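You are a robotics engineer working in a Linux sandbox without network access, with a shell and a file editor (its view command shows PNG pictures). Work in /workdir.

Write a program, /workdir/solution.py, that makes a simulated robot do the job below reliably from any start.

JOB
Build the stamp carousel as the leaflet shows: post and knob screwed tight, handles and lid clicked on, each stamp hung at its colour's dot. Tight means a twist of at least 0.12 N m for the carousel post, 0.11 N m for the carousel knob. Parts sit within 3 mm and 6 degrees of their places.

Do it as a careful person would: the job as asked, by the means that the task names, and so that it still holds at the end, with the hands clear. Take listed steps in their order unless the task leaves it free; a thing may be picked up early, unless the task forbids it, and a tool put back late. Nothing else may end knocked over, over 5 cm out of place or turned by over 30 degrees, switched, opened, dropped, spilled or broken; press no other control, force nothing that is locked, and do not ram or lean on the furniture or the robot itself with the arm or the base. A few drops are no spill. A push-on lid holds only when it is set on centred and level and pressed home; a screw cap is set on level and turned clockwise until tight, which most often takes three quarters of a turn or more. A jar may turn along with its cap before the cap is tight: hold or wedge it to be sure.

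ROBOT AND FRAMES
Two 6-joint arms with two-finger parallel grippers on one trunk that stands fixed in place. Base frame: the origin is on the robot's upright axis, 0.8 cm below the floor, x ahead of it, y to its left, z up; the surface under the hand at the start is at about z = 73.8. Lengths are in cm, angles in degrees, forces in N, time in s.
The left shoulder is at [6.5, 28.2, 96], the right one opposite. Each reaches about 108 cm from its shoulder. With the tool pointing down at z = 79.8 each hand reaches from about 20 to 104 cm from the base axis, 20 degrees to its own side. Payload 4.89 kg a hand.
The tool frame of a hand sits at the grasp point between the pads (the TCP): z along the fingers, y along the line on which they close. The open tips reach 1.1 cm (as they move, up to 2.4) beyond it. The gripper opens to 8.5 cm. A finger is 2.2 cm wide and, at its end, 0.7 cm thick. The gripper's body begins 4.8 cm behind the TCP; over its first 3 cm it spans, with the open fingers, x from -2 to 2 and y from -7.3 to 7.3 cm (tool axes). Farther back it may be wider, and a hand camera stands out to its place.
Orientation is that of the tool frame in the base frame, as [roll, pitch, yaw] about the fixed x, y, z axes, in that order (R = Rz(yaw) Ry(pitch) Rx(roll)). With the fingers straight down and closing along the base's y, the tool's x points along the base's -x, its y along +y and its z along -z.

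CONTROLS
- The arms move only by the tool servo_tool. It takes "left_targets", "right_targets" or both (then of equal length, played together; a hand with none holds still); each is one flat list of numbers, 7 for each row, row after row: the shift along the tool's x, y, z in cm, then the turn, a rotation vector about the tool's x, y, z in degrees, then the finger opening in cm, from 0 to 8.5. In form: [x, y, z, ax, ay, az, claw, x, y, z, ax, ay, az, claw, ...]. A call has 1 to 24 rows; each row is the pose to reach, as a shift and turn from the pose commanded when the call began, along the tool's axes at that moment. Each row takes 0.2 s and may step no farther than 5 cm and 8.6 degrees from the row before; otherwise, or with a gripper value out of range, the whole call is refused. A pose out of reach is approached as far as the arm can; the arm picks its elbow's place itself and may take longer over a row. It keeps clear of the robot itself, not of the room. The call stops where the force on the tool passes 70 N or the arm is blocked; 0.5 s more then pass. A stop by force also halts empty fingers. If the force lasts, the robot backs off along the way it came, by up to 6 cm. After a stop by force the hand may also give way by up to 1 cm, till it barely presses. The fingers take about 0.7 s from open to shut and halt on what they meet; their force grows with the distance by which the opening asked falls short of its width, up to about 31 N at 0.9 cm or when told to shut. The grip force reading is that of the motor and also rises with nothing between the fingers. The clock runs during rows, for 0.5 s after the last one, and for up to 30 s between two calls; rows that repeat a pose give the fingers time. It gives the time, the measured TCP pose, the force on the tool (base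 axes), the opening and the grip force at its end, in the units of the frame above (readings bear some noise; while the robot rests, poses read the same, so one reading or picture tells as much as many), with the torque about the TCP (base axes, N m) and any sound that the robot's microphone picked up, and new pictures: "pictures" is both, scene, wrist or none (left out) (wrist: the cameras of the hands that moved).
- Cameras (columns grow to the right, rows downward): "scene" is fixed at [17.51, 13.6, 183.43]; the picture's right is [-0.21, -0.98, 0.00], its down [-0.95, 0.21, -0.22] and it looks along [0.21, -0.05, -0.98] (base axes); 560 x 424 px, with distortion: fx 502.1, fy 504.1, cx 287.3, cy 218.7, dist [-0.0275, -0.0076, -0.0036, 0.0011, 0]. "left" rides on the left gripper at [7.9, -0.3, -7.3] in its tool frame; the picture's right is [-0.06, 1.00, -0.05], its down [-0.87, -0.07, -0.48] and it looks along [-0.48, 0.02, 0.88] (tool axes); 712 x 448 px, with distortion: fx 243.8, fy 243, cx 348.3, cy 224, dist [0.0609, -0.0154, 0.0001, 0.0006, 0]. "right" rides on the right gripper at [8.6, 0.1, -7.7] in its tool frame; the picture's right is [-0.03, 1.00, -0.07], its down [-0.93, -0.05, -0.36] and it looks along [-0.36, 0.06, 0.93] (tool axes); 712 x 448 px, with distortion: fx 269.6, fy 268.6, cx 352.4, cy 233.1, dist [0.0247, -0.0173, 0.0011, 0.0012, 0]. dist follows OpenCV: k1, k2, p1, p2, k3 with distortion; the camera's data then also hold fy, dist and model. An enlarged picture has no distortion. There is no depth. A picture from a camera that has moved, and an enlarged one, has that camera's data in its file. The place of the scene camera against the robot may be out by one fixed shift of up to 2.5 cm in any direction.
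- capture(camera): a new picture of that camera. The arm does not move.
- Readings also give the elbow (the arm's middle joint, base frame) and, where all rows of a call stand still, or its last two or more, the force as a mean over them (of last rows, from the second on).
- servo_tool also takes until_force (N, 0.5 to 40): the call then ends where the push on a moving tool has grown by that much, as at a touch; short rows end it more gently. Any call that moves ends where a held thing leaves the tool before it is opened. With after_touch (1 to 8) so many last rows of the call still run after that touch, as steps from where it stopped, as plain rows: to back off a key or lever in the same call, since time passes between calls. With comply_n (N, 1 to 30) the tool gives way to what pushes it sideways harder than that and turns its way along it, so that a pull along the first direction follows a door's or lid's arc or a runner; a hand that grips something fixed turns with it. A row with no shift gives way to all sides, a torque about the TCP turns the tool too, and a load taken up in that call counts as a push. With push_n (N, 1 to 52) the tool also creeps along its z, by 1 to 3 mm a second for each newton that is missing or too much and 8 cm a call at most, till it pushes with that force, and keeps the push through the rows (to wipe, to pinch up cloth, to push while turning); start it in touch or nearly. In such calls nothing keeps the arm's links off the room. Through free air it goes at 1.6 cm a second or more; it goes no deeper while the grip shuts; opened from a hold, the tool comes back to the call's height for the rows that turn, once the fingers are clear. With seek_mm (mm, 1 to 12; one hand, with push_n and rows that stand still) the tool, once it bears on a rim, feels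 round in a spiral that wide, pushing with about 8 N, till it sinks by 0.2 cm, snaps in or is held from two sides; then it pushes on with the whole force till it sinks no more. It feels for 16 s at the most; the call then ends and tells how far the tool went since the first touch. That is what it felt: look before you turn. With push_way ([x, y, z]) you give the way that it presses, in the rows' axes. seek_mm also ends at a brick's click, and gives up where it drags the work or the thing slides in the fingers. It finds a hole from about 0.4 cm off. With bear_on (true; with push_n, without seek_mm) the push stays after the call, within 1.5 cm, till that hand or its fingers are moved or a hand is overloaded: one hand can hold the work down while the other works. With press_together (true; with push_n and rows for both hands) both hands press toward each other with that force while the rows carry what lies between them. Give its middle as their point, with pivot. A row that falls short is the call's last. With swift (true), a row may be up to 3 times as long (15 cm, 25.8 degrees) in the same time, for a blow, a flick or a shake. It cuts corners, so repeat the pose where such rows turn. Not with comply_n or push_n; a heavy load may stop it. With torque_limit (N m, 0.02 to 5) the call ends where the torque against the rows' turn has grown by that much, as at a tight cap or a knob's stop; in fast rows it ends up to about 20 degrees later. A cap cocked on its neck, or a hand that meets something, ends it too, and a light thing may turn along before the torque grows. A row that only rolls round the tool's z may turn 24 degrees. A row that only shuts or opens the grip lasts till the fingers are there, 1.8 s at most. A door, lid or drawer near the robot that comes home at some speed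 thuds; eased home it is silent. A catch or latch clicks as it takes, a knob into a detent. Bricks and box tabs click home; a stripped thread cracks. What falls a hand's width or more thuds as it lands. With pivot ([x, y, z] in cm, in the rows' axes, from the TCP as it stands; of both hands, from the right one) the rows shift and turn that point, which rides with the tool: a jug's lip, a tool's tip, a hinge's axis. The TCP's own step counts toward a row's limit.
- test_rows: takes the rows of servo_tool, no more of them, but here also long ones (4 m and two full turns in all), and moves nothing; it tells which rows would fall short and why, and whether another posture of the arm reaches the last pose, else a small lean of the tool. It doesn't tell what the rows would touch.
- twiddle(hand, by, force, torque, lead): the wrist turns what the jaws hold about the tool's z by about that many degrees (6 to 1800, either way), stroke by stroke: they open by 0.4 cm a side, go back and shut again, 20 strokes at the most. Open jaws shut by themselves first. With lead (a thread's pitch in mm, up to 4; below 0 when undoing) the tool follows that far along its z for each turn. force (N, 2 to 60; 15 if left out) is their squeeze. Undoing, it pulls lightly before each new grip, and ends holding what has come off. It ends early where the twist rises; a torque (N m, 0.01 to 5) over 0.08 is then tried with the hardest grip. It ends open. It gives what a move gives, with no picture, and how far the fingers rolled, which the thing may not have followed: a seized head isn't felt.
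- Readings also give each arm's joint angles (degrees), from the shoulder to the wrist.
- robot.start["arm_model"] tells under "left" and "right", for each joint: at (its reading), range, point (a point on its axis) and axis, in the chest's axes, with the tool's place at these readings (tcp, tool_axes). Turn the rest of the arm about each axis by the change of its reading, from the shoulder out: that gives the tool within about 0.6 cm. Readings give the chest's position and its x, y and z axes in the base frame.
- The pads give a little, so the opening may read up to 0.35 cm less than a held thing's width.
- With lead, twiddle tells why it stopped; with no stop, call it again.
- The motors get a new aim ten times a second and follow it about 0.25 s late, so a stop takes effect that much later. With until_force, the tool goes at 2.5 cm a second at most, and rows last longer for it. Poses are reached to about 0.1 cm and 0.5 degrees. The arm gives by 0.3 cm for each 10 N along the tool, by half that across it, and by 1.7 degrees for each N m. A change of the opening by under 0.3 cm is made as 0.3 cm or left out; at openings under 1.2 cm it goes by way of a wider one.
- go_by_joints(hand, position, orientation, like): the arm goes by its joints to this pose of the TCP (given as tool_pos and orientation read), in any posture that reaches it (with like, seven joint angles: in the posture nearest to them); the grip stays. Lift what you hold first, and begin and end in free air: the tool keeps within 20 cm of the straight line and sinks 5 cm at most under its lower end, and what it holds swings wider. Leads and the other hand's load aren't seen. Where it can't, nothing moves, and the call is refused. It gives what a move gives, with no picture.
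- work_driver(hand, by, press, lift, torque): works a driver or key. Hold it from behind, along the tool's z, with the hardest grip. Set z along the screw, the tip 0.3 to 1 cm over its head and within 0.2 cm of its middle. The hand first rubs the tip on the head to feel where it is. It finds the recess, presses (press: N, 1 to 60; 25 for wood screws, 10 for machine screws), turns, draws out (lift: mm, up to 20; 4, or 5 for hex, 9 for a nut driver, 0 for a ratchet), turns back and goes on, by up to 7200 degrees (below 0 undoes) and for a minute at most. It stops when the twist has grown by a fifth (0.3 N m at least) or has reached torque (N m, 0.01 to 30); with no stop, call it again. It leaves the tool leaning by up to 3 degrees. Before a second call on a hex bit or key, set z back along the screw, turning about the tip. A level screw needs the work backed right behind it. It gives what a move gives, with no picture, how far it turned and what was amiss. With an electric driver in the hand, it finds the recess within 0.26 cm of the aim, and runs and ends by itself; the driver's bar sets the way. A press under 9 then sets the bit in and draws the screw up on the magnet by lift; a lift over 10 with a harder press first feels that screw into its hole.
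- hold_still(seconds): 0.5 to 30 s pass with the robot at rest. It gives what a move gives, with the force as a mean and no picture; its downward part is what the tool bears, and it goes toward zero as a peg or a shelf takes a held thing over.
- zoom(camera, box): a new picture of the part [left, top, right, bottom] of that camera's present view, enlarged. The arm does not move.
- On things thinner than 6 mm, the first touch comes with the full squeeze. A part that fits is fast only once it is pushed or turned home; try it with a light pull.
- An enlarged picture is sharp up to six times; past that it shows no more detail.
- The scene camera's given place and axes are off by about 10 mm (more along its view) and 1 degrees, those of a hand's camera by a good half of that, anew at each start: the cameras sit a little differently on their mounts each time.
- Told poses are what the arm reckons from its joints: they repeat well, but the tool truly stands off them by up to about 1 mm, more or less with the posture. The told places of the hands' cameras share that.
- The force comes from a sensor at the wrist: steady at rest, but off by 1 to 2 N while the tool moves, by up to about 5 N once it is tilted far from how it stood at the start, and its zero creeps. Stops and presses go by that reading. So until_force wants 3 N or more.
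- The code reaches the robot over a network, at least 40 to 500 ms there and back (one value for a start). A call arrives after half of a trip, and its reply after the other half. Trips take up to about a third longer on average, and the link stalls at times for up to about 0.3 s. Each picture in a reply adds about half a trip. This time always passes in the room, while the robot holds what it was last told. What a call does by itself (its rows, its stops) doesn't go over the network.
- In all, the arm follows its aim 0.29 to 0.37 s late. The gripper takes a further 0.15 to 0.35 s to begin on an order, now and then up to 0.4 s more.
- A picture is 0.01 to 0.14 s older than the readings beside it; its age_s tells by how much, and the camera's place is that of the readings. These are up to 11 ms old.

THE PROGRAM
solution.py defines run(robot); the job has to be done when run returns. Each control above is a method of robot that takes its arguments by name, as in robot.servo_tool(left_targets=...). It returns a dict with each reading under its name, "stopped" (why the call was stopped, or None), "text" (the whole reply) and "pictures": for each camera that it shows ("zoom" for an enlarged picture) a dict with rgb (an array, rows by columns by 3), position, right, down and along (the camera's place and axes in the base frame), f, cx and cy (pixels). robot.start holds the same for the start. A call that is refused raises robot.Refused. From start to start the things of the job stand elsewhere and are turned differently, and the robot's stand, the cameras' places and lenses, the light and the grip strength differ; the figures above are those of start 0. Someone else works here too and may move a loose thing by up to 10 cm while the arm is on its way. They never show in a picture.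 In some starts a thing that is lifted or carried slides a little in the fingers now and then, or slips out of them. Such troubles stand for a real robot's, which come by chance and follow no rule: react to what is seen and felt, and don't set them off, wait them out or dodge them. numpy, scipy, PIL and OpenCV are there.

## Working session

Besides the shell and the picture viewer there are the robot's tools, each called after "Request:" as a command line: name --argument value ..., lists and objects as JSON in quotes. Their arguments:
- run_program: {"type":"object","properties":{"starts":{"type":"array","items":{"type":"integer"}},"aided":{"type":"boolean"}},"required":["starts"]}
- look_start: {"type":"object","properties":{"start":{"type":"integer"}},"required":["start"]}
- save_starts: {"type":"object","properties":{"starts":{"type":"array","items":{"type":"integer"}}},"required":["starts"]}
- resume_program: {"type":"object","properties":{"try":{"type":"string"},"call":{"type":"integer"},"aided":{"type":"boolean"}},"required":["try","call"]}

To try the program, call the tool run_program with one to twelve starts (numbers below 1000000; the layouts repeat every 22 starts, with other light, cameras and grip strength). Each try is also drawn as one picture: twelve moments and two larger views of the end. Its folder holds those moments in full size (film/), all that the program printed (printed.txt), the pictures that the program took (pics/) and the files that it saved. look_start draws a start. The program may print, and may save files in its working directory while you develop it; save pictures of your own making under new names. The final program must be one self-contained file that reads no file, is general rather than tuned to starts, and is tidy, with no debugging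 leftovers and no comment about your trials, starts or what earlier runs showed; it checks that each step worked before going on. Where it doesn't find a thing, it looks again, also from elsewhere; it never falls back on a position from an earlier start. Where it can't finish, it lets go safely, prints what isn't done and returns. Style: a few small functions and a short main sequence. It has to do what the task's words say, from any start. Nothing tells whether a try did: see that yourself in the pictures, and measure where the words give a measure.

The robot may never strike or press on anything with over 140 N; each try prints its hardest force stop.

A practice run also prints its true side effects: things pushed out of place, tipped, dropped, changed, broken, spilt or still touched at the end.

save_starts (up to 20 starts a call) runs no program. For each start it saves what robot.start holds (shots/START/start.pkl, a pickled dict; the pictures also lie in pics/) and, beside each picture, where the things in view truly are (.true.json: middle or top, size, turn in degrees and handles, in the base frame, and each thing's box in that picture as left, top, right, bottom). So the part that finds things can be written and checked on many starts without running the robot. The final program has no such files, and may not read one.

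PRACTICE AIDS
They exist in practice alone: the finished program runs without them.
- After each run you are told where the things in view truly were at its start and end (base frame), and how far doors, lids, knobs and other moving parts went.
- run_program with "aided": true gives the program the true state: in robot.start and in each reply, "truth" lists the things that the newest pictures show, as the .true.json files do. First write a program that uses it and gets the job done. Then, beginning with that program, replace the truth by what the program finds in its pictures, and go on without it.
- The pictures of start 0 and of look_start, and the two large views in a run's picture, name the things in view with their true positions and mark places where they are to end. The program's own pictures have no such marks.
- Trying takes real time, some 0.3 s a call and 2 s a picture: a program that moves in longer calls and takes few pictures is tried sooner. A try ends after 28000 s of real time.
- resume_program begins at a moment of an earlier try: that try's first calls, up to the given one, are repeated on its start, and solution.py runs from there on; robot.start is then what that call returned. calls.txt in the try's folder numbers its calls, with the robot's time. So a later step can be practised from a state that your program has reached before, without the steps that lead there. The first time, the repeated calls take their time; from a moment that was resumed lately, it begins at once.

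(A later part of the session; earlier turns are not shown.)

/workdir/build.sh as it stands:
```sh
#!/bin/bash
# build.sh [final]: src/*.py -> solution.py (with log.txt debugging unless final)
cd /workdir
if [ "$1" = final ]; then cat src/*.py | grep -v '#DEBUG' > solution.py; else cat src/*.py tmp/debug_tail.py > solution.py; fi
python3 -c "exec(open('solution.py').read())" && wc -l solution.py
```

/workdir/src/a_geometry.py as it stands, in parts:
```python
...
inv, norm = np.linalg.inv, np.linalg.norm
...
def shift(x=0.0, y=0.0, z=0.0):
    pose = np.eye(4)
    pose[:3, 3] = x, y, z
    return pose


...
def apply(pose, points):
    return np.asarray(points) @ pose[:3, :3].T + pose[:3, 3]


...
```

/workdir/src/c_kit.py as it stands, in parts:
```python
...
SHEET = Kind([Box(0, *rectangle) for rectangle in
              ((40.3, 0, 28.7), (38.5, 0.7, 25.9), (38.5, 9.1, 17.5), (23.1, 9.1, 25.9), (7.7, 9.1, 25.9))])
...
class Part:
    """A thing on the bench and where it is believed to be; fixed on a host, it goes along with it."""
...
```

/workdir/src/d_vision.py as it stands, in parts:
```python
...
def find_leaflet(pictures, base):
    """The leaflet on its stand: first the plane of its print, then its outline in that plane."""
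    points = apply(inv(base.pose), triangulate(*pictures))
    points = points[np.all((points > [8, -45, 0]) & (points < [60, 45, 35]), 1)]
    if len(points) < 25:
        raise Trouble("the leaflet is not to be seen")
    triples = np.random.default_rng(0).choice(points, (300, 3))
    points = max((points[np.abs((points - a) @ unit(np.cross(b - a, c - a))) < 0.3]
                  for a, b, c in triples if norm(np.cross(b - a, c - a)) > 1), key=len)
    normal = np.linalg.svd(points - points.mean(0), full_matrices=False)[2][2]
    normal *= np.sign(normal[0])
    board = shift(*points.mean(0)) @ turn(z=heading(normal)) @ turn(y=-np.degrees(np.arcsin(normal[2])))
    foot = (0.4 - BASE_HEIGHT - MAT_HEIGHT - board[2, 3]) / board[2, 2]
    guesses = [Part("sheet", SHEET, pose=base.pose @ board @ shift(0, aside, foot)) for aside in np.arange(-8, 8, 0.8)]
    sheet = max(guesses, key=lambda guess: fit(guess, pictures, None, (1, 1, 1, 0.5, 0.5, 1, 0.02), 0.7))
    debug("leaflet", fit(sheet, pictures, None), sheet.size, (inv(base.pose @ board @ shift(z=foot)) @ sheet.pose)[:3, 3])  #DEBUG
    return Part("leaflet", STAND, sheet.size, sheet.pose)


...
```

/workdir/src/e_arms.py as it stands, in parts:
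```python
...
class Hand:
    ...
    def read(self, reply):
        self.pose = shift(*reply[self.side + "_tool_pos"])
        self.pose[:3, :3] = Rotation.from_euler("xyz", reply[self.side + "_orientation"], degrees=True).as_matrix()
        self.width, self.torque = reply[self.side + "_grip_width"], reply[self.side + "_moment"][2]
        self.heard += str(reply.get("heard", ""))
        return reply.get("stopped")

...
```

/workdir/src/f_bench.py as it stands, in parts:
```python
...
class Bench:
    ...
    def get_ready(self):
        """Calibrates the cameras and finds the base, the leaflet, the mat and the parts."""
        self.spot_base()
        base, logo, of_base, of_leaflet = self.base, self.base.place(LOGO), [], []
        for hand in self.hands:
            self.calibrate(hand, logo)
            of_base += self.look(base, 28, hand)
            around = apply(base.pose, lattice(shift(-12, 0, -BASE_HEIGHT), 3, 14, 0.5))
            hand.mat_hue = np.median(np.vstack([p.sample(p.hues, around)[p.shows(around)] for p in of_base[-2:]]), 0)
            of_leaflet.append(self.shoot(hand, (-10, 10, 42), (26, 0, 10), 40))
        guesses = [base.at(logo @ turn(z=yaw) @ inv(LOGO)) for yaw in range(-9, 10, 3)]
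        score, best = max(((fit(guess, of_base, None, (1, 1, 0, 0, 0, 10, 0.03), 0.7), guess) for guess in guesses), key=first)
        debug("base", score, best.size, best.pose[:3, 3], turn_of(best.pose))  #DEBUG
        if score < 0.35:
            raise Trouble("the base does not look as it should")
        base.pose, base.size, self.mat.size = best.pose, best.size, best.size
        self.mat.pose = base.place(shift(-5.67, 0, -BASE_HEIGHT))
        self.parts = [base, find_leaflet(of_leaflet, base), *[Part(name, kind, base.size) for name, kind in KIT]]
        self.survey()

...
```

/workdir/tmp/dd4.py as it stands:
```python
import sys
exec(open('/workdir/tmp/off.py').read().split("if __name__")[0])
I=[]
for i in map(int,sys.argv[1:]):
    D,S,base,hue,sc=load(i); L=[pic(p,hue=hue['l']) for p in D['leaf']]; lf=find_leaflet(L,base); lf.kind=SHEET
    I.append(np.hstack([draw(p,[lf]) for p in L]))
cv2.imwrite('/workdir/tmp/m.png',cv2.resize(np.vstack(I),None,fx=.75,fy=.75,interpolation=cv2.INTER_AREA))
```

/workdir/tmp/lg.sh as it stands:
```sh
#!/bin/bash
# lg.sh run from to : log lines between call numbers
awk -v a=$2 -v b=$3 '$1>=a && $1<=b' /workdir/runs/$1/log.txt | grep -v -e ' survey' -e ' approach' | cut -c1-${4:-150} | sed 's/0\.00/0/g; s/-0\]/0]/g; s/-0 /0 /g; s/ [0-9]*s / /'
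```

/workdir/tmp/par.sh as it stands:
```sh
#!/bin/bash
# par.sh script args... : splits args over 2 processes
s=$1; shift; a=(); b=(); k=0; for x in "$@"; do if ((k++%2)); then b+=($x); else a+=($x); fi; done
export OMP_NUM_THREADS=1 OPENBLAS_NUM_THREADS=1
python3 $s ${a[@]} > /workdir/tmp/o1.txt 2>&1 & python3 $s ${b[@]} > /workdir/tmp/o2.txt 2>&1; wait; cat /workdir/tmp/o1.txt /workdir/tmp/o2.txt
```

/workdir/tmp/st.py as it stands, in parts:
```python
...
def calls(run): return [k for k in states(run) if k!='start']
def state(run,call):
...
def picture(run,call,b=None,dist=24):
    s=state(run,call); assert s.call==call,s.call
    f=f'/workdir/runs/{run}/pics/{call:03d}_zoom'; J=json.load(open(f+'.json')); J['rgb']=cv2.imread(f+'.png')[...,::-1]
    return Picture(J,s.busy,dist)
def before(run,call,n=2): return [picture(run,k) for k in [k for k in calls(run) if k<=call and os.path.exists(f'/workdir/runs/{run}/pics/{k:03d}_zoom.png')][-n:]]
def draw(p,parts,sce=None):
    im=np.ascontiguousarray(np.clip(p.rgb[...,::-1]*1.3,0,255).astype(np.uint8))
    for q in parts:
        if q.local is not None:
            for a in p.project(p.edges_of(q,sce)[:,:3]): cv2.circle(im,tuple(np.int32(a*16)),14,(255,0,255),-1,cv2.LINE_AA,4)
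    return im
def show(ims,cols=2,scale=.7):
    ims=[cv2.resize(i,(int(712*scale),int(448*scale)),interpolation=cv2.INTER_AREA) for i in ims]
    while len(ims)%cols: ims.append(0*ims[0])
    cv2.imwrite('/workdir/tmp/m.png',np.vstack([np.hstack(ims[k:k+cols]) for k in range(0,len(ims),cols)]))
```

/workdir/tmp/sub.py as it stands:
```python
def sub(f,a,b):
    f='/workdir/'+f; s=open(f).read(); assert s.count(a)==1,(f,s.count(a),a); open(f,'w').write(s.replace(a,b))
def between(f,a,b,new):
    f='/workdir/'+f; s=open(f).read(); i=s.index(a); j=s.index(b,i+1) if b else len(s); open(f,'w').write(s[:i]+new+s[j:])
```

View /workdir/tmp/m.png

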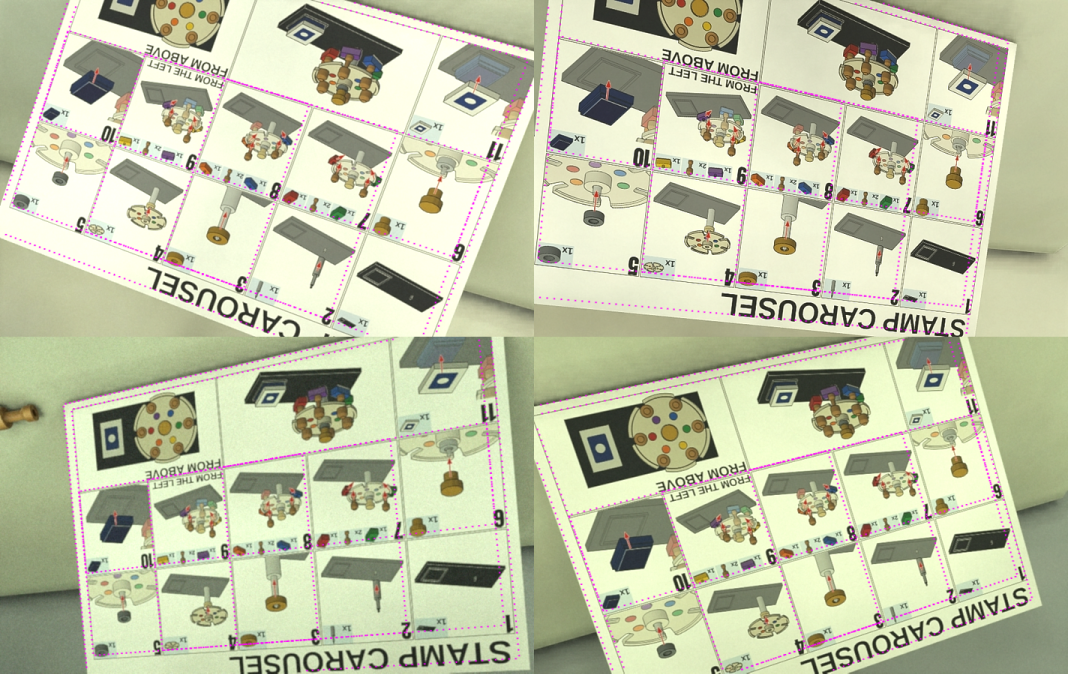

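```bash
cd /workdir && PYTHONPATH=tmp python3 - <<'E'
from sub import *
V='src/d_vision.py'
sub(V,'''    guesses = [Part("sheet", SHEET, pose=base.pose @ board @ shift(0, aside, foot)) for aside in np.arange(-8, 8, 0.8)]
''','''    guesses = [Part("sheet", SHEET, size, base.pose @ board @ shift(0, aside, foot))
               for aside in np.arange(-8, 8, 0.8) for size in (0.94, 0.98, 1.02, 1.06)]
''')
E
time python3 tmp/dd4.py 4 1 5; tmp/par.sh tmp/dry.py 5 7 9 11; ./build.sh
```

```text
leaflet 0.29939179368413144 1.0365690974725512 [ 0.12 -7.52  0.18]
leaflet 0.2993666249252573 1.0413440247713375 [ 0.04 -1.5  -0.08]
leaflet 0.323223296380754 0.9736426628074151 [ 0.03 -2.41  0.06]
5 posL0 beaL1 disL0 colL1 knoL0 hanR0 greR2 hanR5/ redR2 hanR3/ bluR2 hanR3/ oraR2 pur*R0 hanR2/ purR2 hanR3/ yelR2 padL2 lidL1 10s rows 5507
9 col*L2 posL0 beaL1 disL0 colL1 knoL0 gre*R0 hanR0 greL2 hanR0 redR2 blu*R0 hanR3/ bluR2 hanR3/ oraR2 han*R6 hanR0 purR2 han*R6 hanR0 yelL2 padL2 lidL2 11s rows 5643
7 posL0 beaL1 disL0 colL1 knoL0 hanR5/ greL2 hanR5/ redR2 hanR5/ bluL2 hanR3/ oraR3 hanL3/ purL2 yel*R0 hanR3/ yelL2 padL2 lidL1 11s rows 5495
11 kno*L0 posL0 beaL1 disL1 colL1 knoL0 hanR3/ greR2 hanR3/ redR2 hanR3/ bluR2 ora*R1 hanR5/ oraR2 hanR5/ purL2 yel*R2 han*R0 hanR3/ yelR2 padL2 lidL4/ 12s rows 6008
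1604 solution.py
real	0m31.402s
user	0m31.367s
sys	0m0.188s
```

```bash
cd /workdir && PYTHONPATH=tmp python3 - <<'E'
from sub import *
V='src/d_vision.py'
sub(V,'''    guesses = [Part("sheet", SHEET, size, base.pose @ board @ shift(0, aside, foot))
               for aside in np.arange(-8, 8, 0.8) for size in (0.94, 0.98, 1.02, 1.06)]
''','''    right, left = np.quantile(apply(inv(board), points)[:, 1], [0.02, 0.98])
    guesses = [Part("sheet", SHEET, size, base.pose @ board @ shift(0, aside, foot))
               for aside in np.linspace(left - 20, right + 20, 11) for size in (0.94, 0.98, 1.02, 1.06)]
''')
sub('src/f_bench.py','(26, 0, 10), 40)','(26, 0, 10), 46)')
E
python3 tmp/dd4.py 4 1 9 8; ./build.sh
```

```text
leaflet 0.2996869786060333 1.0348337924727775 [0.07 0.42 0.01]
leaflet 0.34341470595829315 1.0404804407054868 [-0.03 -1.46  0.19]
leaflet 0.29739140068871517 1.0272366980189425 [ 0.41 -3.22 -0.14]
leaflet 0.3418847334039398 0.9876384349669224 [ 0.17 -4.5  -0.07]
1605 solution.py
```

Request:
run_program --starts '[1,2,25,4,6,7,8,9,10,11,12,13]' --aided true

```text
start 1: the program ran to its end; ended at 1585 s after 464 calls; force stops 0; side effects: none; picture: runs/020_start1/film.png
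truly, at the start (base frame, cm): brass bearing middle [69.9, 25.7, 73.4], turned -157.0 degrees; slotted disc middle [78.9, 41.2, 73.9], turned -42.0 degrees; grey collar middle [60.1, 16.2, 73.4], turned 56.0 degrees; red stamp block middle [60.3, -36.7, 73.9], turned 35.0 degrees; orange stamp block middle [68.8, -12.8, 74.1], turned -132.0 degrees; yellow stamp block middle [68.8, -37.5, 73.5], turned 122.0 degrees; green stamp block middle [66.4, -18.7, 74.1], turned -97.0 degrees; blue stamp block middle [56.7, -7.5, 74.1], turned 105.0 degrees; purple stamp block middle [52.7, 6.0, 74.1], turned -130.0 degrees; small ink pad middle [57.8, 25.7, 73.8], turned 83.0 degrees; carousel post middle [80.2, 23.7, 78.6], turned -142.0 degrees; carousel knob middle [63.9, 4.4, 74.3], turned -62.0 degrees; stamp handle middle [85.7, -14.8, 74.0], turned 42.0 degrees; stamp handle middle [96.5, -17.6, 73.4], turned 92.0 degrees; stamp handle middle [91.6, -30.7, 73.6], turned 16.0 degrees; stamp handle middle [80.4, -8.0, 74.0], turned 8.0 degrees
truly, at the end (base frame, cm): brass bearing middle [74.4, 12.1, 81.2], turned -160.0 degrees; slotted disc middle [74.5, 12.1, 82.7], turned -84.0 degrees; grey collar middle [74.5, 12.1, 84.1], turned 53.0 degrees; red stamp block middle [60.3, -36.8, 73.9], turned 33.0 degrees; orange stamp block middle [68.8, -12.8, 74.1], turned -132.0 degrees; yellow stamp block middle [68.8, -37.5, 73.5], turned 122.0 degrees; green stamp block middle [66.4, -18.7, 74.1], turned -97.0 degrees; blue stamp block middle [56.7, -7.5, 74.1], turned 105.0 degrees; purple stamp block middle [52.5, 6.0, 74.0], turned -129.0 degrees; small ink pad middle [57.8, 25.7, 73.8], turned 83.0 degrees; carousel post middle [74.5, 12.1, 80.0], turned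 6.0 degrees; carousel knob middle [74.5, 12.1, 86.0], turned -68.0 degrees; stamp handle middle [85.7, -14.8, 74.0], turned 41.0 degrees; stamp handle middle [96.5, -17.6, 73.4], turned 92.0 degrees; stamp handle middle [91.6, -30.9, 73.6], turned -59.0 degrees; stamp handle middle [80.1, -8.0, 74.0], turned 2.0 degrees
Trouble: the right hand met something
Trouble: the right hand met something
Trouble: the left hand met something
Trouble: the left hand met something
Trouble: the right hand met something
Trouble: the left hand met something
Trouble: the right hand met something
Trouble: the left hand met something
Not done: green stamp, red stamp, blue stamp, orange stamp, purple stamp, yellow stamp, ink pad, lid, last look at the disc, last look at the green stamp, last look at the red stamp, last look at the blue stamp, last look at the orange stamp, last look at the purple stamp, last look at the yellow stamp

start 2: the program did not end by itself; ended at 225 s after 97 calls; force stops 0; side effects: none; picture: runs/020_start2/film.png
truly, at the start (base frame, cm): brass bearing middle [77.4, 23.7, 73.6], turned -47.0 degrees; slotted disc middle [96.7, 57.1, 74.1], turned -125.0 degrees; grey collar middle [88.4, 35.6, 73.6], turned 142.0 degrees; red stamp block middle [66.3, 13.6, 74.3], turned -86.0 degrees; orange stamp block middle [74.7, -24.2, 73.8], turned -9.0 degrees; yellow stamp block middle [64.9, 5.4, 74.3], turned -131.0 degrees; green stamp block middle [68.9, -21.1, 74.1], turned 66.0 degrees; blue stamp block middle [74.3, 2.3, 74.3], turned -144.0 degrees; purple stamp block middle [76.3, -4.6, 74.3], turned 88.0 degrees; small ink pad middle [81.2, 36.8, 74.0], turned 172.0 degrees; carousel post middle [91.8, 37.2, 78.8],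 turned -16.0 degrees; carousel knob middle [74.9, 18.8, 74.5], turned 168.0 degrees; stamp handle middle [96.1, -1.7, 73.8], turned 17.0 degrees; stamp handle middle [104.3, -5.5, 73.6], turned -138.0 degrees; stamp handle middle [88.5, -24.9, 73.6], turned 31.0 degrees; stamp handle middle [85.1, -0.7, 75.8], turned -66.0 degrees
truly, at the end (base frame, cm): brass bearing middle [77.4, 23.7, 73.6], turned -47.0 degrees; slotted disc middle [96.7, 57.1, 74.1], turned -125.0 degrees; grey collar middle [88.4, 35.6, 73.6], turned 142.0 degrees; red stamp block middle [66.3, 13.6, 74.3], turned -86.0 degrees; orange stamp block middle [74.7, -24.2, 73.8], turned -9.0 degrees; yellow stamp block middle [64.9, 5.4, 74.3], turned -131.0 degrees; green stamp block middle [68.9, -21.1, 74.1], turned 66.0 degrees; blue stamp block middle [74.3, 2.3, 74.3], turned -144.0 degrees; purple stamp block middle [76.3, -4.6, 74.3], turned 88.0 degrees; small ink pad middle [81.2, 36.8, 74.0], turned 172.0 degrees; carousel post middle [91.8, 37.2, 78.8], turned -16.0 degrees; carousel knob middle [74.9, 18.8, 74.5], turned 168.0 degrees; stamp handle middle [96.1, -1.7, 73.8], turned 17.0 degrees; stamp handle middle [104.3, -5.5, 73.6], turned -138.0 degrees; stamp handle middle [88.5, -24.9, 73.6], turned 31.0 degrees; stamp handle middle [85.1, -0.7, 75.8], turned -66.0 degrees

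start 25: the program ran to its end; ended at 3124 s after 877 calls; force stops 0; side effects: none; picture: runs/020_start25/film.png
truly, at the start (base frame, cm): brass bearing middle [80.3, 28.8, 73.7], turned 51.0 degrees; slotted disc middle [98.0, 45.7, 74.1], turned -74.0 degrees; grey collar middle [94.2, 34.9, 73.6], turned 170.0 degrees; red stamp block middle [76.8, -22.1, 74.4], turned -94.0 degrees; orange stamp block middle [71.0, -0.9, 74.4], turned -90.0 degrees; yellow stamp block middle [69.2, -7.4, 74.4], turned 121.0 degrees; green stamp block middle [69.7, -20.1, 74.4], turned 88.0 degrees; blue stamp block middle [66.0, -15.6, 74.4], turned 170.0 degrees; purple stamp block middle [64.7, 3.3, 74.4], turned -57.0 degrees; small ink pad middle [70.6, 33.3, 74.1], turned 79.0 degrees; carousel post middle [91.7, 26.0, 78.8], turned 128.0 degrees; carousel knob middle [72.4, 8.7, 74.6], turned -85.0 degrees; stamp handle middle [92.7, -6.4, 74.2], turned 92.0 degrees; stamp handle middle [105.4, -15.2, 73.6], turned -171.0 degrees; stamp handle middle [95.1, -31.2, 73.6], turned -143.0 degrees; stamp handle middle [86.9, -5.9, 74.2], turned -43.0 degrees
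truly, at the end (base frame, cm): brass bearing middle [86.8, 14.9, 81.4], turned 59.0 degrees; slotted disc middle [86.8, 14.9, 82.9], turned -84.0 degrees; grey collar middle [86.8, 14.9, 84.3], turned -177.0 degrees; red stamp block middle [87.3, 9.5, 78.6], turned 5.0 degrees; orange stamp block middle [71.1, -0.9, 74.4], turned -80.0 degrees; yellow stamp block middle [69.2, -7.4, 74.4], turned 121.0 degrees; green stamp block middle [86.3, 20.3, 78.6], turned -171.0 degrees; blue stamp block middle [81.8, 17.2, 78.6], turned -113.0 degrees; purple stamp block middle [64.7, 3.3, 74.4], turned -57.0 degrees; small ink pad middle [70.6, 33.3, 74.1], turned 79.0 degrees; carousel post middle [86.8, 14.9, 80.2], turned -61.0 degrees; carousel knob middle [86.8, 14.9, 86.2], turned 47.0 degrees; stamp handle middle [92.7, -6.6, 74.2], turned 92.0 degrees; stamp handle middle [105.4, -15.2, 73.6], turned -171.0 degrees; stamp handle middle [81.8, 17.2, 81.9], turned -117.0 degrees; stamp handle middle [71.1, -0.9, 77.6], turned 79.0 degrees
Trouble: the disc is not in its place
Trouble: the disc is not in its place
Trouble: the disc is not in its place
Trouble: the left hand met something
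Trouble: the left arm fell short
Trouble: the left arm fell short
Trouble: the left arm fell short
Trouble: the left arm fell short
Trouble: the left arm fell short
Trouble: the left arm fell short
Trouble: the left arm fell short
Trouble: the left arm fell short
Not done: orange stamp, purple stamp, yellow stamp, ink pad, lid, last look at the disc, last look at the green stamp, last look at the red stamp, last look at the blue stamp, last look at the orange stamp, last look at the purple stamp, last look at the yellow stamp

start 4: the program ran to its end; ended at 2878 s after 893 calls; force stops 0; side effects: none; picture: runs/020_start4/film.png
truly, at the start (base frame, cm): brass bearing middle [41.1, 20.4, 74.5], turned -111.0 degrees; slotted disc middle [64.0, 42.1, 75.0], turned 105.0 degrees; grey collar middle [51.4, 24.2, 74.5], turned 12.0 degrees; red stamp block middle [42.2, -32.5, 75.0], turned 14.0 degrees; orange stamp block middle [49.5, -29.0, 75.2], turned 139.0 degrees; yellow stamp block middle [44.7, -16.5, 75.2], turned -110.0 degrees; green stamp block middle [30.3, -19.0, 75.2], turned 38.0 degrees; blue stamp block middle [36.5, -10.2, 75.2], turned -13.0 degrees; purple stamp block middle [38.3, -4.1, 75.2], turned -77.0 degrees; small ink pad middle [38.0, 27.4, 74.9], turned 114.0 degrees; carousel post middle [60.0, 22.3, 79.6], turned -48.0 degrees; carousel knob middle [39.7, 7.9, 75.4], turned -39.0 degrees; stamp handle middle [56.4, -12.7, 75.1], turned 19.0 degrees; stamp handle middle [64.8, -20.5, 74.5], turned 61.0 degrees; stamp handle middle [58.2, -35.5, 74.5], turned 57.0 degrees; stamp handle middle [49.2, -11.0, 76.7], turned -128.0 degrees
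truly, at the end (base frame, cm): brass bearing middle [54.0, 12.9, 82.2], turned -108.0 degrees; slotted disc middle [54.0, 12.9, 83.6], turned -95.0 degrees; grey collar middle [54.0, 12.9, 85.0], turned 34.0 degrees; red stamp block middle [53.5, 7.5, 79.4], turned -6.0 degrees; orange stamp block middle [58.4, 9.7, 79.4], turned -126.0 degrees; yellow stamp block middle [58.8, 15.1, 79.4], turned -64.0 degrees; blue stamp block middle [49.5, 15.9, 79.4], turned 53.0 degrees; purple stamp block middle [49.1, 10.6, 79.4], turned -65.0 degrees; small ink pad middle [52.9, 0.7, 76.2], turned -95.0 degrees; carousel post middle [54.0, 12.9, 81.0], turned 159.0 degrees; carousel knob middle [54.0, 12.9, 86.9], turned -142.0 degrees; stamp handle middle [49.5, 15.9, 82.6], turned 31.0 degrees; stamp handle middle [49.1, 10.6, 82.6], turned -145.0 degrees; stamp handle middle [58.8, 15.1, 82.6], turned 168.0 degrees; stamp handle middle [54.4, 18.2, 82.6], turned -162.0 degrees; stamp handle middle [53.5, 7.5, 82.6], turned 127.0 degrees
Trouble: the base has moved
The carousel is built.

start 6: the simulator could not run this start; take another

start 7: the program ran to its end; ended at 3205 s after 1009 calls; force stops 0; side effects: none; picture: runs/020_start7/film.png
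truly, at the start (base frame, cm): brass bearing middle [63.1, 28.4, 74.9], turned 76.0 degrees; slotted disc middle [74.3, 47.3, 75.4], turned 84.0 degrees; grey collar middle [64.5, 17.6, 74.9], turned -166.0 degrees; red stamp block middle [80.5, -28.5, 75.1], turned 1.0 degrees; orange stamp block middle [70.2, -29.5, 75.1], turned 77.0 degrees; yellow stamp block middle [57.9, -10.6, 75.6], turned -154.0 degrees; green stamp block middle [61.8, -22.6, 75.6], turned -169.0 degrees; blue stamp block middle [74.3, -13.2, 75.6], turned 49.0 degrees; purple stamp block middle [66.7, 6.5, 75.6], turned 72.0 degrees; small ink pad middle [57.9, 37.6, 75.3], turned 153.0 degrees; carousel post middle [76.9, 33.0, 80.0], turned -84.0 degrees; carousel knob middle [63.1, 11.6, 75.8], turned -92.0 degrees; stamp handle middle [84.0, 0.1, 75.5], turned 19.0 degrees; stamp handle middle [90.0, -9.8, 75.3], turned -13.0 degrees; stamp handle middle [88.6, -20.8, 75.5], turned 126.0 degrees; stamp handle middle [77.9, -0.4, 75.5], turned 10.0 degrees
truly, at the end (base frame, cm): brass bearing middle [75.5, 20.6, 82.6], turned 78.0 degrees; slotted disc middle [75.5, 20.6, 84.0], turned -84.0 degrees; grey collar middle [75.5, 20.6, 85.4], turned -164.0 degrees; red stamp block middle [76.0, 15.3, 79.8], turned 5.0 degrees; orange stamp block middle [80.4, 18.4, 79.8], turned 65.0 degrees; yellow stamp block middle [79.9, 23.7, 79.8], turned -53.0 degrees; green stamp block middle [75.0, 25.9, 79.8], turned -173.0 degrees; blue stamp block middle [70.6, 22.8, 79.8], turned 67.0 degrees; purple stamp block middle [71.2, 17.5, 79.8], turned 125.0 degrees; small ink pad middle [77.1, 8.6, 76.7], turned -82.0 degrees; carousel post middle [75.5, 20.6, 81.3], turned 35.0 degrees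; carousel knob middle [75.5, 20.6, 87.3], turned 113.0 degrees; stamp handle middle [79.9, 23.7, 83.0], turned 86.0 degrees; stamp handle middle [80.4, 18.4, 83.0], turned -52.0 degrees; stamp handle middle [76.0, 15.3, 83.0], turned 151.0 degrees; stamp handle middle [71.2, 17.5, 83.0], turned 58.0 degrees
Trouble: the base has moved
Trouble: the disc slipped from the fingers
Trouble: the base has moved
Trouble: the base has moved
Trouble: the right arm fell short
Trouble: the right arm fell short
Trouble: the yellow slipped from the fingers
The carousel is built.

start 8: the simulator could not run this start; take another

start 9: the program ran to its end; ended at 4042 s after 1207 calls; force stops 0; side effects: none; picture: runs/020_start9/film.png
truly, at the start (base frame, cm): brass bearing middle [79.7, 23.1, 73.3], turned -55.0 degrees; slotted disc middle [86.1, 32.5, 73.8], turned -40.0 degrees; grey collar middle [89.4, 1.3, 73.3], turned 139.0 degrees; red stamp block middle [66.0, -28.2, 74.0], turned -69.0 degrees; orange stamp block middle [71.6, -22.3, 74.0], turned 53.0 degrees; yellow stamp block middle [62.8, 4.5, 74.0], turned 81.0 degrees; green stamp block middle [76.2, -40.3, 74.0], turned -28.0 degrees; blue stamp block middle [58.2, -26.7, 74.0], turned -109.0 degrees; purple stamp block middle [62.3, -36.9, 74.0], turned -31.0 degrees; small ink pad middle [71.0, 22.2, 73.7], turned 126.0 degrees; carousel post middle [85.4, 17.3, 78.5], turned -6.0 degrees; carousel knob middle [66.8, -0.9, 74.2], turned -144.0 degrees; stamp handle middle [90.1, -20.1, 73.7], turned 24.0 degrees; stamp handle middle [88.4, -30.2, 73.9], turned 145.0 degrees; stamp handle middle [86.2, -39.9, 73.9], turned 64.0 degrees; stamp handle middle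 [78.5, -19.9, 75.5], turned 0.0 degrees
truly, at the end (base frame, cm): brass bearing middle [81.2, 4.4, 81.1], turned -61.0 degrees; slotted disc middle [81.1, 4.4, 82.6], turned -94.0 degrees; grey collar middle [81.2, 4.4, 84.0], turned 152.0 degrees; red stamp block middle [80.8, -1.0, 78.3], turned -4.0 degrees; orange stamp block middle [85.6, 1.4, 78.3], turned 53.0 degrees; yellow stamp block middle [86.0, 6.9, 78.3], turned 116.0 degrees; green stamp block middle [81.5, 9.9, 78.3], turned -3.0 degrees; blue stamp block middle [76.5, 7.4, 78.3], turned 57.0 degrees; purple stamp block middle [76.2, 2.1, 78.3], turned -64.0 degrees; small ink pad middle [80.5, -8.1, 75.1], turned -93.0 degrees; carousel post middle [81.2, 4.4, 79.9], turned 13.0 degrees; carousel knob middle [81.2, 4.4, 85.9], turned -1.0 degrees; stamp handle middle [76.5, 7.4, 81.6], turned 151.0 degrees; stamp handle middle [86.0, 6.9, 81.6], turned -1.0 degrees; stamp handle middle [85.6, 1.4, 81.6], turned 161.0 degrees; stamp handle middle [81.5, 9.9, 81.6], turned 27.0 degrees
Trouble: the base has moved
Trouble: the base has moved
Trouble: the knob is not in its place
Trouble: the blue slipped from the fingers
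Trouble: the right arm fell short
Trouble: the right arm fell short
Trouble: the right arm fell short
Trouble: the right arm fell short
Trouble: the lid does not go into its place
Trouble: the lid does not sit as it should
Trouble: the orange does not sit as it should
The carousel is built.

start 10: the simulator could not run this start; take another

start 11: the simulator could not run this start; take another

start 12: the program ran to its end; ended at 3313 s after 1095 calls; force stops 0; side effects: none; picture: runs/020_start12/film.png
truly, at the start (base frame, cm): brass bearing middle [79.1, 20.7, 73.4], turned -153.0 degrees; slotted disc middle [79.2, 39.3, 73.8], turned -55.0 degrees; grey collar middle [77.1, 29.5, 73.4], turned -78.0 degrees; red stamp block middle [66.7, -8.0, 74.1], turned -73.0 degrees; orange stamp block middle [63.4, -30.2, 74.1], turned -74.0 degrees; yellow stamp block middle [57.9, -14.1, 74.1], turned 79.0 degrees; green stamp block middle [56.0, -7.3, 73.9], turned 65.0 degrees; blue stamp block middle [74.4, -27.8, 74.1], turned -123.0 degrees; purple stamp block middle [56.3, -28.9, 74.0], turned 167.0 degrees; small ink pad middle [66.1, 17.8, 73.8], turned 168.0 degrees; carousel post middle [82.8, 18.6, 78.4], turned 72.0 degrees; carousel knob middle [66.9, -0.9, 74.2], turned 110.0 degrees; stamp handle middle [91.3, -21.3, 73.4], turned -131.0 degrees; stamp handle middle [105.0, -24.5, 73.4], turned -71.0 degrees; stamp handle middle [95.1, -36.9, 73.4], turned 150.0 degrees; stamp handle middle [80.0, -11.1, 73.9], turned 26.0 degrees
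truly, at the end (base frame, cm): brass bearing middle [78.4, 8.3, 81.0], turned -165.0 degrees; slotted disc middle [78.3, 8.3, 82.3], turned -92.0 degrees; grey collar middle [78.3, 8.3, 83.7], turned -97.0 degrees; red stamp block middle [78.0, 3.0, 78.2], turned -5.0 degrees; orange stamp block middle [82.9, 5.4, 78.2], turned 58.0 degrees; yellow stamp block middle [83.0, 10.8, 78.2], turned 118.0 degrees; green stamp block middle [78.5, 13.5, 78.2], turned 177.0 degrees; blue stamp block middle [73.8, 11.0, 78.2], turned -120.0 degrees; purple stamp block middle [73.6, 5.8, 78.2], turned 118.0 degrees; small ink pad middle [78.1, -3.7, 75.1], turned -91.0 degrees; carousel post middle [78.3, 8.3, 79.7], turned 176.0 degrees; carousel knob middle [78.3, 8.3, 85.6], turned -137.0 degrees; stamp handle middle [78.0, 3.0, 81.4], turned -117.0 degrees; stamp handle middle [83.0, 10.8, 81.4], turned -60.0 degrees; stamp handle middle [73.6, 5.8, 81.4], turned 144.0 degrees; stamp handle middle [82.9, 5.4, 81.4], turned 166.0 degrees
Trouble: the knob does not sit as it should
Trouble: the right arm fell short
Trouble: the right arm fell short
Trouble: the right arm fell short
Trouble: the right arm fell short
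The carousel is built.

start 13: the simulator could not run this start; take another
```

```bash
cd /workdir; free -m; dmesg 2>/dev/null | tail -3; for d in runs/020_*; do echo $d $(ls $d | tr '\n' ' ') $(tail -n1 $d/log.txt 2>/dev/null); done; tail -n 3 runs/020_start2/calls.txt | cut -c1-200; cat runs/020_start2/printed.txt
```

```text
               total        used        free      shared  buff/cache   available
Mem:            3984         322        3728          13         116        3662
Swap:              0           0           0
runs/020_start1 calls.txt film film.png log.txt pics printed.txt solution.py states.pkl 464 1585s END real 2655 s cpu 298 s pics 166
runs/020_start10 log.txt pics printed.txt solution.py 97 241s survey pad 0.47 [68.63 22.64 73.41] 1.58
runs/020_start11 log.txt pics printed.txt solution.py 94 224s survey pad 0.54 [39.83 33.35 74.88] 2.37
runs/020_start12 calls.txt film film.png log.txt pics printed.txt solution.py states.pkl 1095 3312s END real 4425 s cpu 555 s pics 360
runs/020_start13 log.txt pics printed.txt solution.py 94 228s survey pad 0.51 [43.22 36.57 74.97] 3.21
runs/020_start2 calls.txt film film.png log.txt pics printed.txt solution.py 97 225s survey lid 0.90 [71.67 56.50 73.68] 1.23
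runs/020_start25 calls.txt film film.png log.txt pics printed.txt solution.py states.pkl 877 3123s END real 4350 s cpu 476 s pics 274
runs/020_start4 calls.txt film film.png log.txt pics printed.txt solution.py states.pkl 893 2877s END real 4497 s cpu 480 s pics 296
runs/020_start6 log.txt pics printed.txt solution.py 104 244s survey pad 0.59 [37.00 30.02 73.55] 3.37
runs/020_start7 calls.txt film film.png log.txt pics printed.txt solution.py states.pkl 1009 3204s END real 4600 s cpu 539 s pics 339
runs/020_start8 log.txt pics printed.txt solution.py 96 220s survey red 0.52 [51.76 -30.40 74.48] 4.09
runs/020_start9 calls.txt film film.png log.txt pics printed.txt solution.py states.pkl 1207 4042s END real 5640 s cpu 614 s pics 409
95 221.4 s zoom
96 225.1 s servo_tool
97 225.2 s zoom
```

```bash
cd /workdir && cat > tmp/tr.sh <<'E'
#!/bin/bash
# tr.sh run [n lines before] [pattern] : context of each trouble
grep -v ' survey' /workdir/runs/$1/log.txt | grep -B${2:-3} "TROUBLE.*$3" | cut -c1-${4:-140} | sed 's/0\.00/0/g; s/-0\]/0]/g; s/-0 /0 /g; s/ [0-9]*s / /; s/; the commanded.*//'
E
chmod +x tmp/tr.sh; tmp/tr.sh 020_start1 5 | head -28; echo; tmp/tr.sh 020_start25 5 | head -48
```

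```text
295 find handle 0.51 [80.13 -8.07 73.91] 83.65 moved [0.24 0.03 1.67] ERR[0.03 -0.07 -0.09] t84
295 seated? handle 17.37 -3.38 83.65
295 plan handle right 3.27 3 2.27 1.10 [[27, 75, 76, 8, -38, 77.0], [10, 38, 80, -45, -2, -2.0]]
299 find green 0.57 [66.39 -18.75 74.06] 1.54 moved [0.04 -0.02 2.09] ERR[-0.01 -0.05 -0.04] t0
301 confirm handle 0.59 [0 -0.02 0] 0.06
302 TROUBLE the right hand met something
--
312 find handle 0.50 [80.14 -8.06 73.89] 83.68 moved [0.01 0.02 0.04] ERR[0.04 -0.06 -0.11] t84
312 seated? handle 17.41 -3.39 83.68
312 plan handle right 3.57 3 2.27 1.10 [[27, 75, 76, 8, -38, 77.0], [10, 38, 80, -45, -1, -1.0]]
316 find green 0.60 [66.41 -18.75 74.06] 2.06 moved [0.03 -0.03 2.08] ERR[0.01 -0.05 -0.04] t0
318 confirm handle 0.60 [0 -0.05 0] 0.05
319 TROUBLE the right hand met something
--
329 plan handle left 3.92 3 2.27 1.10 [[-16, 66, 76, -24, -32, 130.0], [-32, 59, 80, -43, -14, -14.0]]
336 find handle 0.48 [80.14 -8.05 73.93] 83.81 moved [0.02 -0.02 0.12] ERR[0.04 -0.05 -0.07] t84
336 plan handle left 3.67 3 2.27 1.10 [[-16, 66, 76, -24, -32, 130.0], [-32, 59, 80, -43, -14, -14.0]]
340 find green 0.50 [66.39 -18.71 74.05] 0.59 moved [0.02 -0.02 0.88] ERR[-0.01 -0.01 -0.05] t0
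343 confirm handle 0.57 [0 0.05 0] 0.12
344 TROUBLE the left hand met something
--
356 plan handle left 4.75 1 2.27 1.10 [[-16, 66, 76, -24, -32, 130.0], [-36, 59, 80, -45, -1, -1.0]]
363 find handle 0.46 [80.15 -8.06 73.93] 83.90 moved [0 -0.03 0.21] ERR[0.05 -0.06 -0.07] t84
363 plan handle left 4.65 1 2.27 1.10 [[-16, 66, 76, -24, -32, 130.0], [-36, 59, 80, -45, -1, -1.0]]
367 find green 0.56 [66.41 -18.71 74.05] 1.20 moved [0.01 0.02 1.26] ERR[0.01 -0.01 -0.05] t0
370 confirm handle 0.57 [-0.01 0.04 -0.01] 0.09
371 TROUBLE the left hand met something
--

295 find disc 0.24 [86.76 14.75 82.86] 0.52 moved [0.04 0.02 4.73] ERR[-0.04 -0.15 -0.04] t0
295 disc yaw -3.17
297 approach [0 0.02 0.02] [0 -0.20 0.10]
299 twist -3.17 0 0 2.88
305 find disc 0.17 [86.78 14.80 82.87] 0.30 moved [0.04 -0.01 2.90] ERR[-0.02 -0.10 -0.03] t0
305 TROUBLE the disc is not in its place
310 find disc 0.21 [86.79 14.80 82.89] 0.25 moved [0.05 -0.02 3.27] ERR[-0.01 -0.10 -0.01] t0
310 TROUBLE the disc is not in its place
315 find disc 0.21 [86.77 14.80 82.90] 0.30 moved [0.04 -0.03 3.16] ERR[-0.03 -0.10 0] t0
315 TROUBLE the disc is not in its place
--
398 slide 0.01 [0.02 0 -0.02] [0 -0.05 0.04]
399 confirm disc 0.33 [-0.05 0.06 -0.01] 0.64
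400 approach [-0.04 0.01 0] [0.07 -0.16 -0.24]
401 approach [-0.04 0.01 0] [0.02 -0.09 0.26]
402 approach [0.08 -0.02 0.01] [0.07 -0.16 -0.24]
403 TROUBLE the left hand met something
--
682 approach [0.04 0.05 -0.01] [0 0.20 0.19]
683 approach [-0.02 0.02 0] [0.30 -0.10 0.19]
684 confirm orange 0.65 [0.02 0 0] 1.58
685 grip 2.29 2.24
686 in hand orange 0.62 [0.06 0.06 -0.09] 0.47 ERR[-0.01 -0.09 -0.09] t0
690 TROUBLE the left arm fell short
--
706 approach [0.07 0 0.01] [0 -0.10 0.02]
707 approach [-0.02 0.02 -0.02] [0 -0.10 0.02]
708 confirm orange 0.58 [0.02 0.01 0] 0.07
709 grip 2.29 2.24
710 in hand orange 0.54 [0.01 0.04 -0.07] 0.03 ERR[-0.01 -0.04 -0.06] t1
714 TROUBLE the left arm fell short
--
731 approach [0.04 0.02 -0.04] [-0.10 0.20 -0.08]
732 approach [-0.05 0.05 0.07] [0.40 0 -0.08]
733 confirm orange 0.63 [0.03 0.04 0] 1.21
734 grip 2.24 2.24
735 in hand orange 0.57 [0.02 0.05 -0.04] -0.30 ERR[-0.08 -0.13 0.02] t1
739 TROUBLE the left arm fell short
--
755 confirm orange 0.54 [-0.04 0.04 0] 1.19
756 approach [0.03 0.03 0.02] [0.20 0 -0.03]
757 confirm orange 0.54 [-0.02 0 0] 0.35
758 grip 2.29 2.24
759 in hand orange 0.46 [0.03 0.05 -0.02] 0.58 ERR[-0.03 -0.13 -0.07] t0
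763 TROUBLE the left arm fell short
--
782 approach [0 -0.07 -0.06] [-0.10 0 0.02]
783 approach [-0.03 -0.06 0.03] [0.30 -0.30 0.02]
```

```bash
cd /workdir && for s in 25 7 9 12; do grep -e ' plan ' -e 'fell short' runs/020_start$s/log.txt | grep -B1 'fell short' | grep -v '^--' | cut -d' ' -f1,4- | sed 's/ arm fell short//' | tr '\n' ';' | cut -c1-600; echo; done; tmp/lg.sh 020_start25 250 294 | grep -e 'disc' -e twist;  tmp/lg.sh 020_start25 316 345 | grep -e 'disc' -e twist; grep -h twist runs/020*/log.txt | grep -v '!!' | cut -d' ' -f4- | tr '\n' ';'
cat > tmp/t1.py <<'E'
exec(open('/workdir/tmp/st.py').read())
I=[]
for run,c,names in (('020_start1',301,['handle']),('020_start1',343,['handle']),('020_start25',305,['disc']),('020_start25',303,['disc'])):
    b=state(run,c); p=picture(run,b.call); I.append(draw(p,[q for q in b.parts if q.name in names]+[b.mat]))
show(I)
E
python3 tmp/t1.py
```

```text
675 orange left 2.25 41 2.24 1.10 [[-23, 67, 81, 0, -0, 34.0], [-10, 80, 85, -0, -0, -14.0]];690 the left;699 orange left 2.31 41 2.24 1.10 [[-23, 67, 81, 0, -0, -11.0], [-10, 80, 85, -0, -0, -59.0]];714 the left;723 orange left 2.38 41 2.24 1.10 [[-23, 67, 81, -0, -0, 64.0], [-10, 80, 85, -0, 0, 16.0]];739 the left;748 orange left 2.64 41 2.24 1.10 [[-23, 67, 81, 0, -0, -101.0], [-10, 80, 85, -0, 0, 31.0]];763 the left;773 orange left 2.78 41 2.24 1.10 [[-23, 67, 81, 0, 0, -131.0], [-10, 80, 85, -0, 0, 1.0]];790 the left;800 orange left 3.12 41 2.24 1.10 [[-23, 67, 81, 0, 0, -162.0], [-10, 80

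647 orange right 3.03 41 2.21 1.10 [[-3, 48, 82, -14, 5, 20.0], [33, 80, 86, -13, -7, -26.0]];668 the right;680 orange right 3.42 41 2.21 1.10 [[-7, 54, 82, 3, 15, 100.0], [28, 80, 87, -9, 12, 52.0]];701 the right;

686 orange right 2.24 41 2.25 1.10 [[6, 57, 81, 0, -0, 4.0], [20, 80, 85, -0, 0, -8.0]];705 the right;716 orange right 2.29 41 2.25 1.10 [[6, 57, 81, 0, -0, -26.0], [20, 80, 85, -0, 0, -38.0]];736 the right;747 orange right 2.42 41 2.25 1.10 [[6, 57, 81, 0, 0, -55.0], [20, 80, 85, -0, 0, -68.0]];766 the right;777 orange right 2.60 41 2.25 1.10 [[6, 57, 81, 0, 0, 95.0], [20, 80, 85, -0, 0, 82.0]];796 the right;

613 orange right 2.27 41 2.18 1.10 [[-2, 47, 80, 0, -0, 48.0], [23, 79, 85, -0, -0, -25.0]];634 the right;645 orange right 2.31 41 2.18 1.10 [[-1, 47, 80, 0, -0, 17.0], [23, 79, 85, -0, 0, -54.0]];666 the right;677 orange right 2.45 41 2.18 1.10 [[-1, 47, 80, 0, -0, -12.0], [23, 79, 85, -0, 0, -85.0]];698 the right;709 orange right 2.70 41 2.18 1.10 [[-1, 47, 80, 0, -0, -117.0], [23, 79, 85, -0, 0, -9.0]];731 the right;

261 !! None the twist at the wrist rose to the torque asked for  [80.0]
263 twist 23 0.02 -0.01 2.79
273 find disc 0.27 [86.72 14.74 82.86] 7.27 moved [0.09 -0.01 9.21] ERR[-0.08 -0.16 -0.04] t0
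273 disc yaw -8.44
279 twist -8.44 0 -0.01 3.04
285 find disc 0.33 [86.75 14.79 82.87] 0.33 moved [0.02 0 0.57] ERR[-0.05 -0.11 -0.03] t0
285 disc yaw -7.90
289 twist -7.90 -0.01 -0.02 2.99
320 find disc 0.22 [86.75 14.79 82.88] 0.31 moved [0.04 -0.02 3.22] ERR[-0.05 -0.11 -0.02] t0
320 disc yaw 0.08
320 DONE turning the disc
23 -0.02 -0.08 2.08;23 0.02 0.05 2.88;-4.56 0.00 0.00 2.92;23 0.05 -0.19 1.99;23 0.01 0.02 2.76;23 0.02 -0.19 2.76;-3.83 0.01 0.02 2.90;23 -0.02 -0.07 2.05;23 0.02 -0.01 2.79;-8.44 0.00 -0.01 3.04;-7.90 -0.01 -0.02 2.99;-3.17 0.00 0.00 2.88;23 -0.01 -0.21 2.05;23 0.03 -0.18 2.81;-3.05 0.03 0.03 2.97;23 -0.03 -0.06 2.03;23 -0.03 -0.22 2.75;23 -0.05 -0.21 2.09;23 -0.03 -0.19 2.83;23 -0.01 -0.17 2.83;-7.20 -0.01 -0.02 3.05;Traceback (most recent call last):
  File "/workdir/tmp/t1.py", line 4, in <module>
    b=state(run,c); p=picture(run,b.call); I.append(draw(p,[q for q in b.parts if q.name in names]+[b.mat]))
                      ~~~~~~~^^^^^^^^^^^^
  File "<string>", line 30, in picture
FileNotFoundError: [Errno 2] No such file or directory: '/workdir/runs/020_start1/pics/301_zoom.json'
```

View /workdir/tmp/m.png

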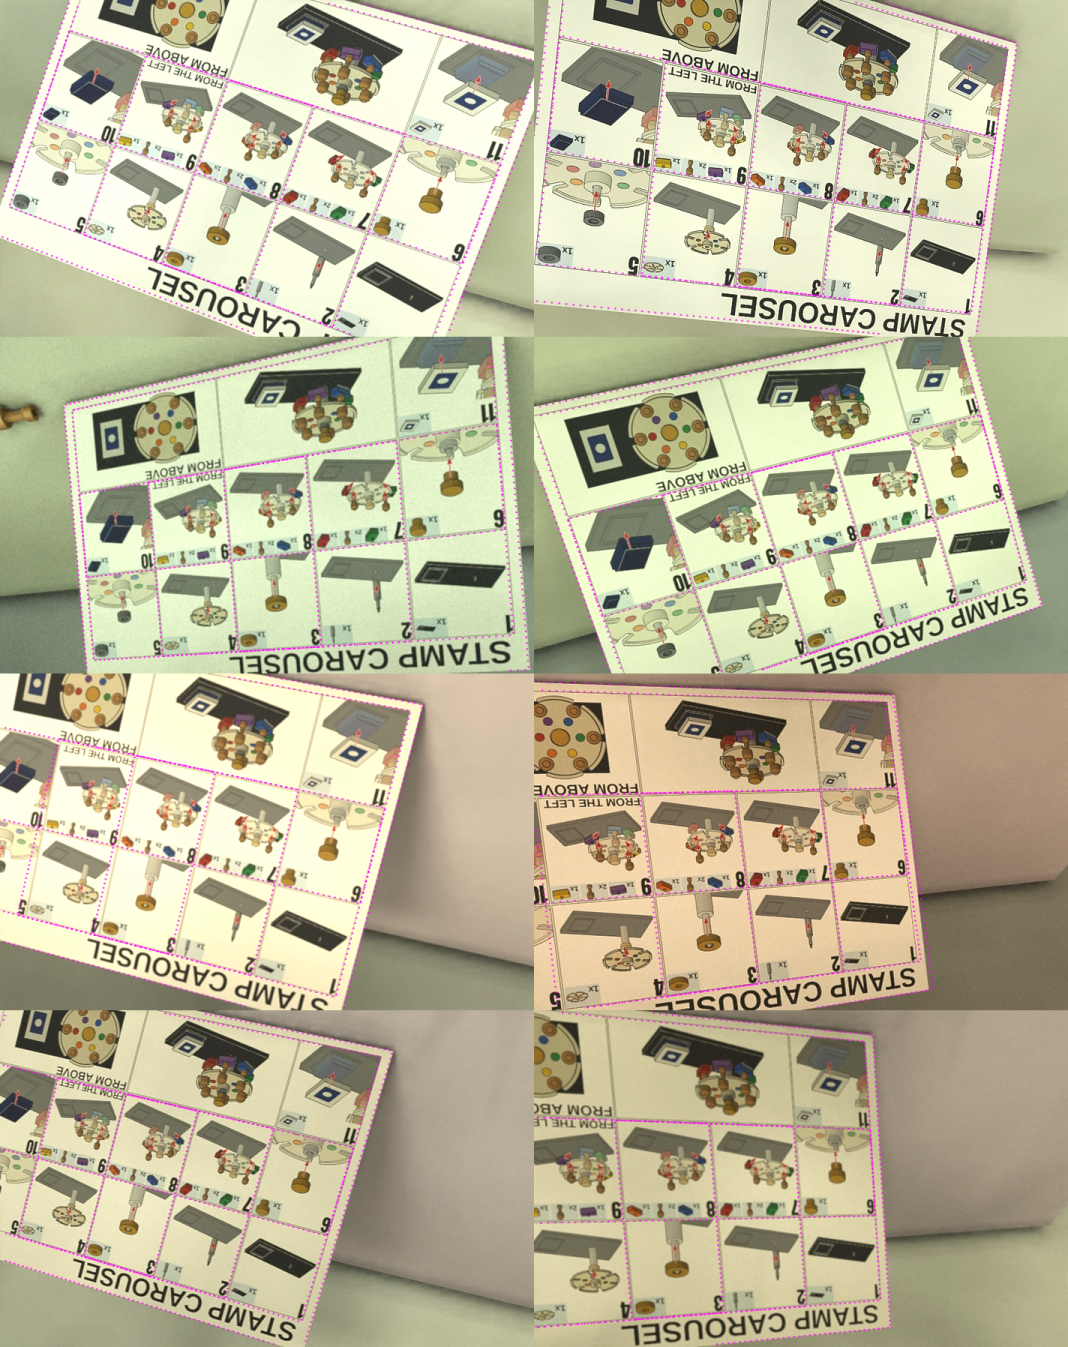

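```bash
cd /workdir && ls runs/020_start1/pics | grep png | sed -n '1,4p;100,104p' | tr '\n' ' '; grep zoom runs/020_start1/calls.txt | sed -n '1,3p;97,101p' | tr '\n' ';'; ls runs/020_start25/pics | grep -c png
```

```text
000_left.png 000_right.png 000_scene.png 010_zoom.png 314_zoom.png 316_zoom.png 318_zoom.png 320_zoom.png 329_zoom.png 7 21.3 s zoom;9 26.5 s zoom;11 31.0 s zoom;268 943.7 s zoom;270 948.2 s zoom;272 955.7 s zoom;274 961.7 s zoom;282 994.9 s zoom;277
```

```bash
cd /workdir && ls runs/020_start1/pics | grep -c zoom.png; PYTHONPATH=tmp python3 - <<'E'
from sub import *
sub('tmp/st.py',"f=f'/workdir/runs/{run}/pics/{call:03d}_zoom';","f=sorted(glob.glob(f'/workdir/runs/{run}/pics/*zoom.png'),key=lambda f:int(os.path.basename(f).split('_')[0]))[calls(run).index(call)][:-4];")
sub('tmp/st.py'," and os.path.exists(f'/workdir/runs/{run}/pics/{k:03d}_zoom.png')","")
E
python3 tmp/t1.py
```

```text
166
```

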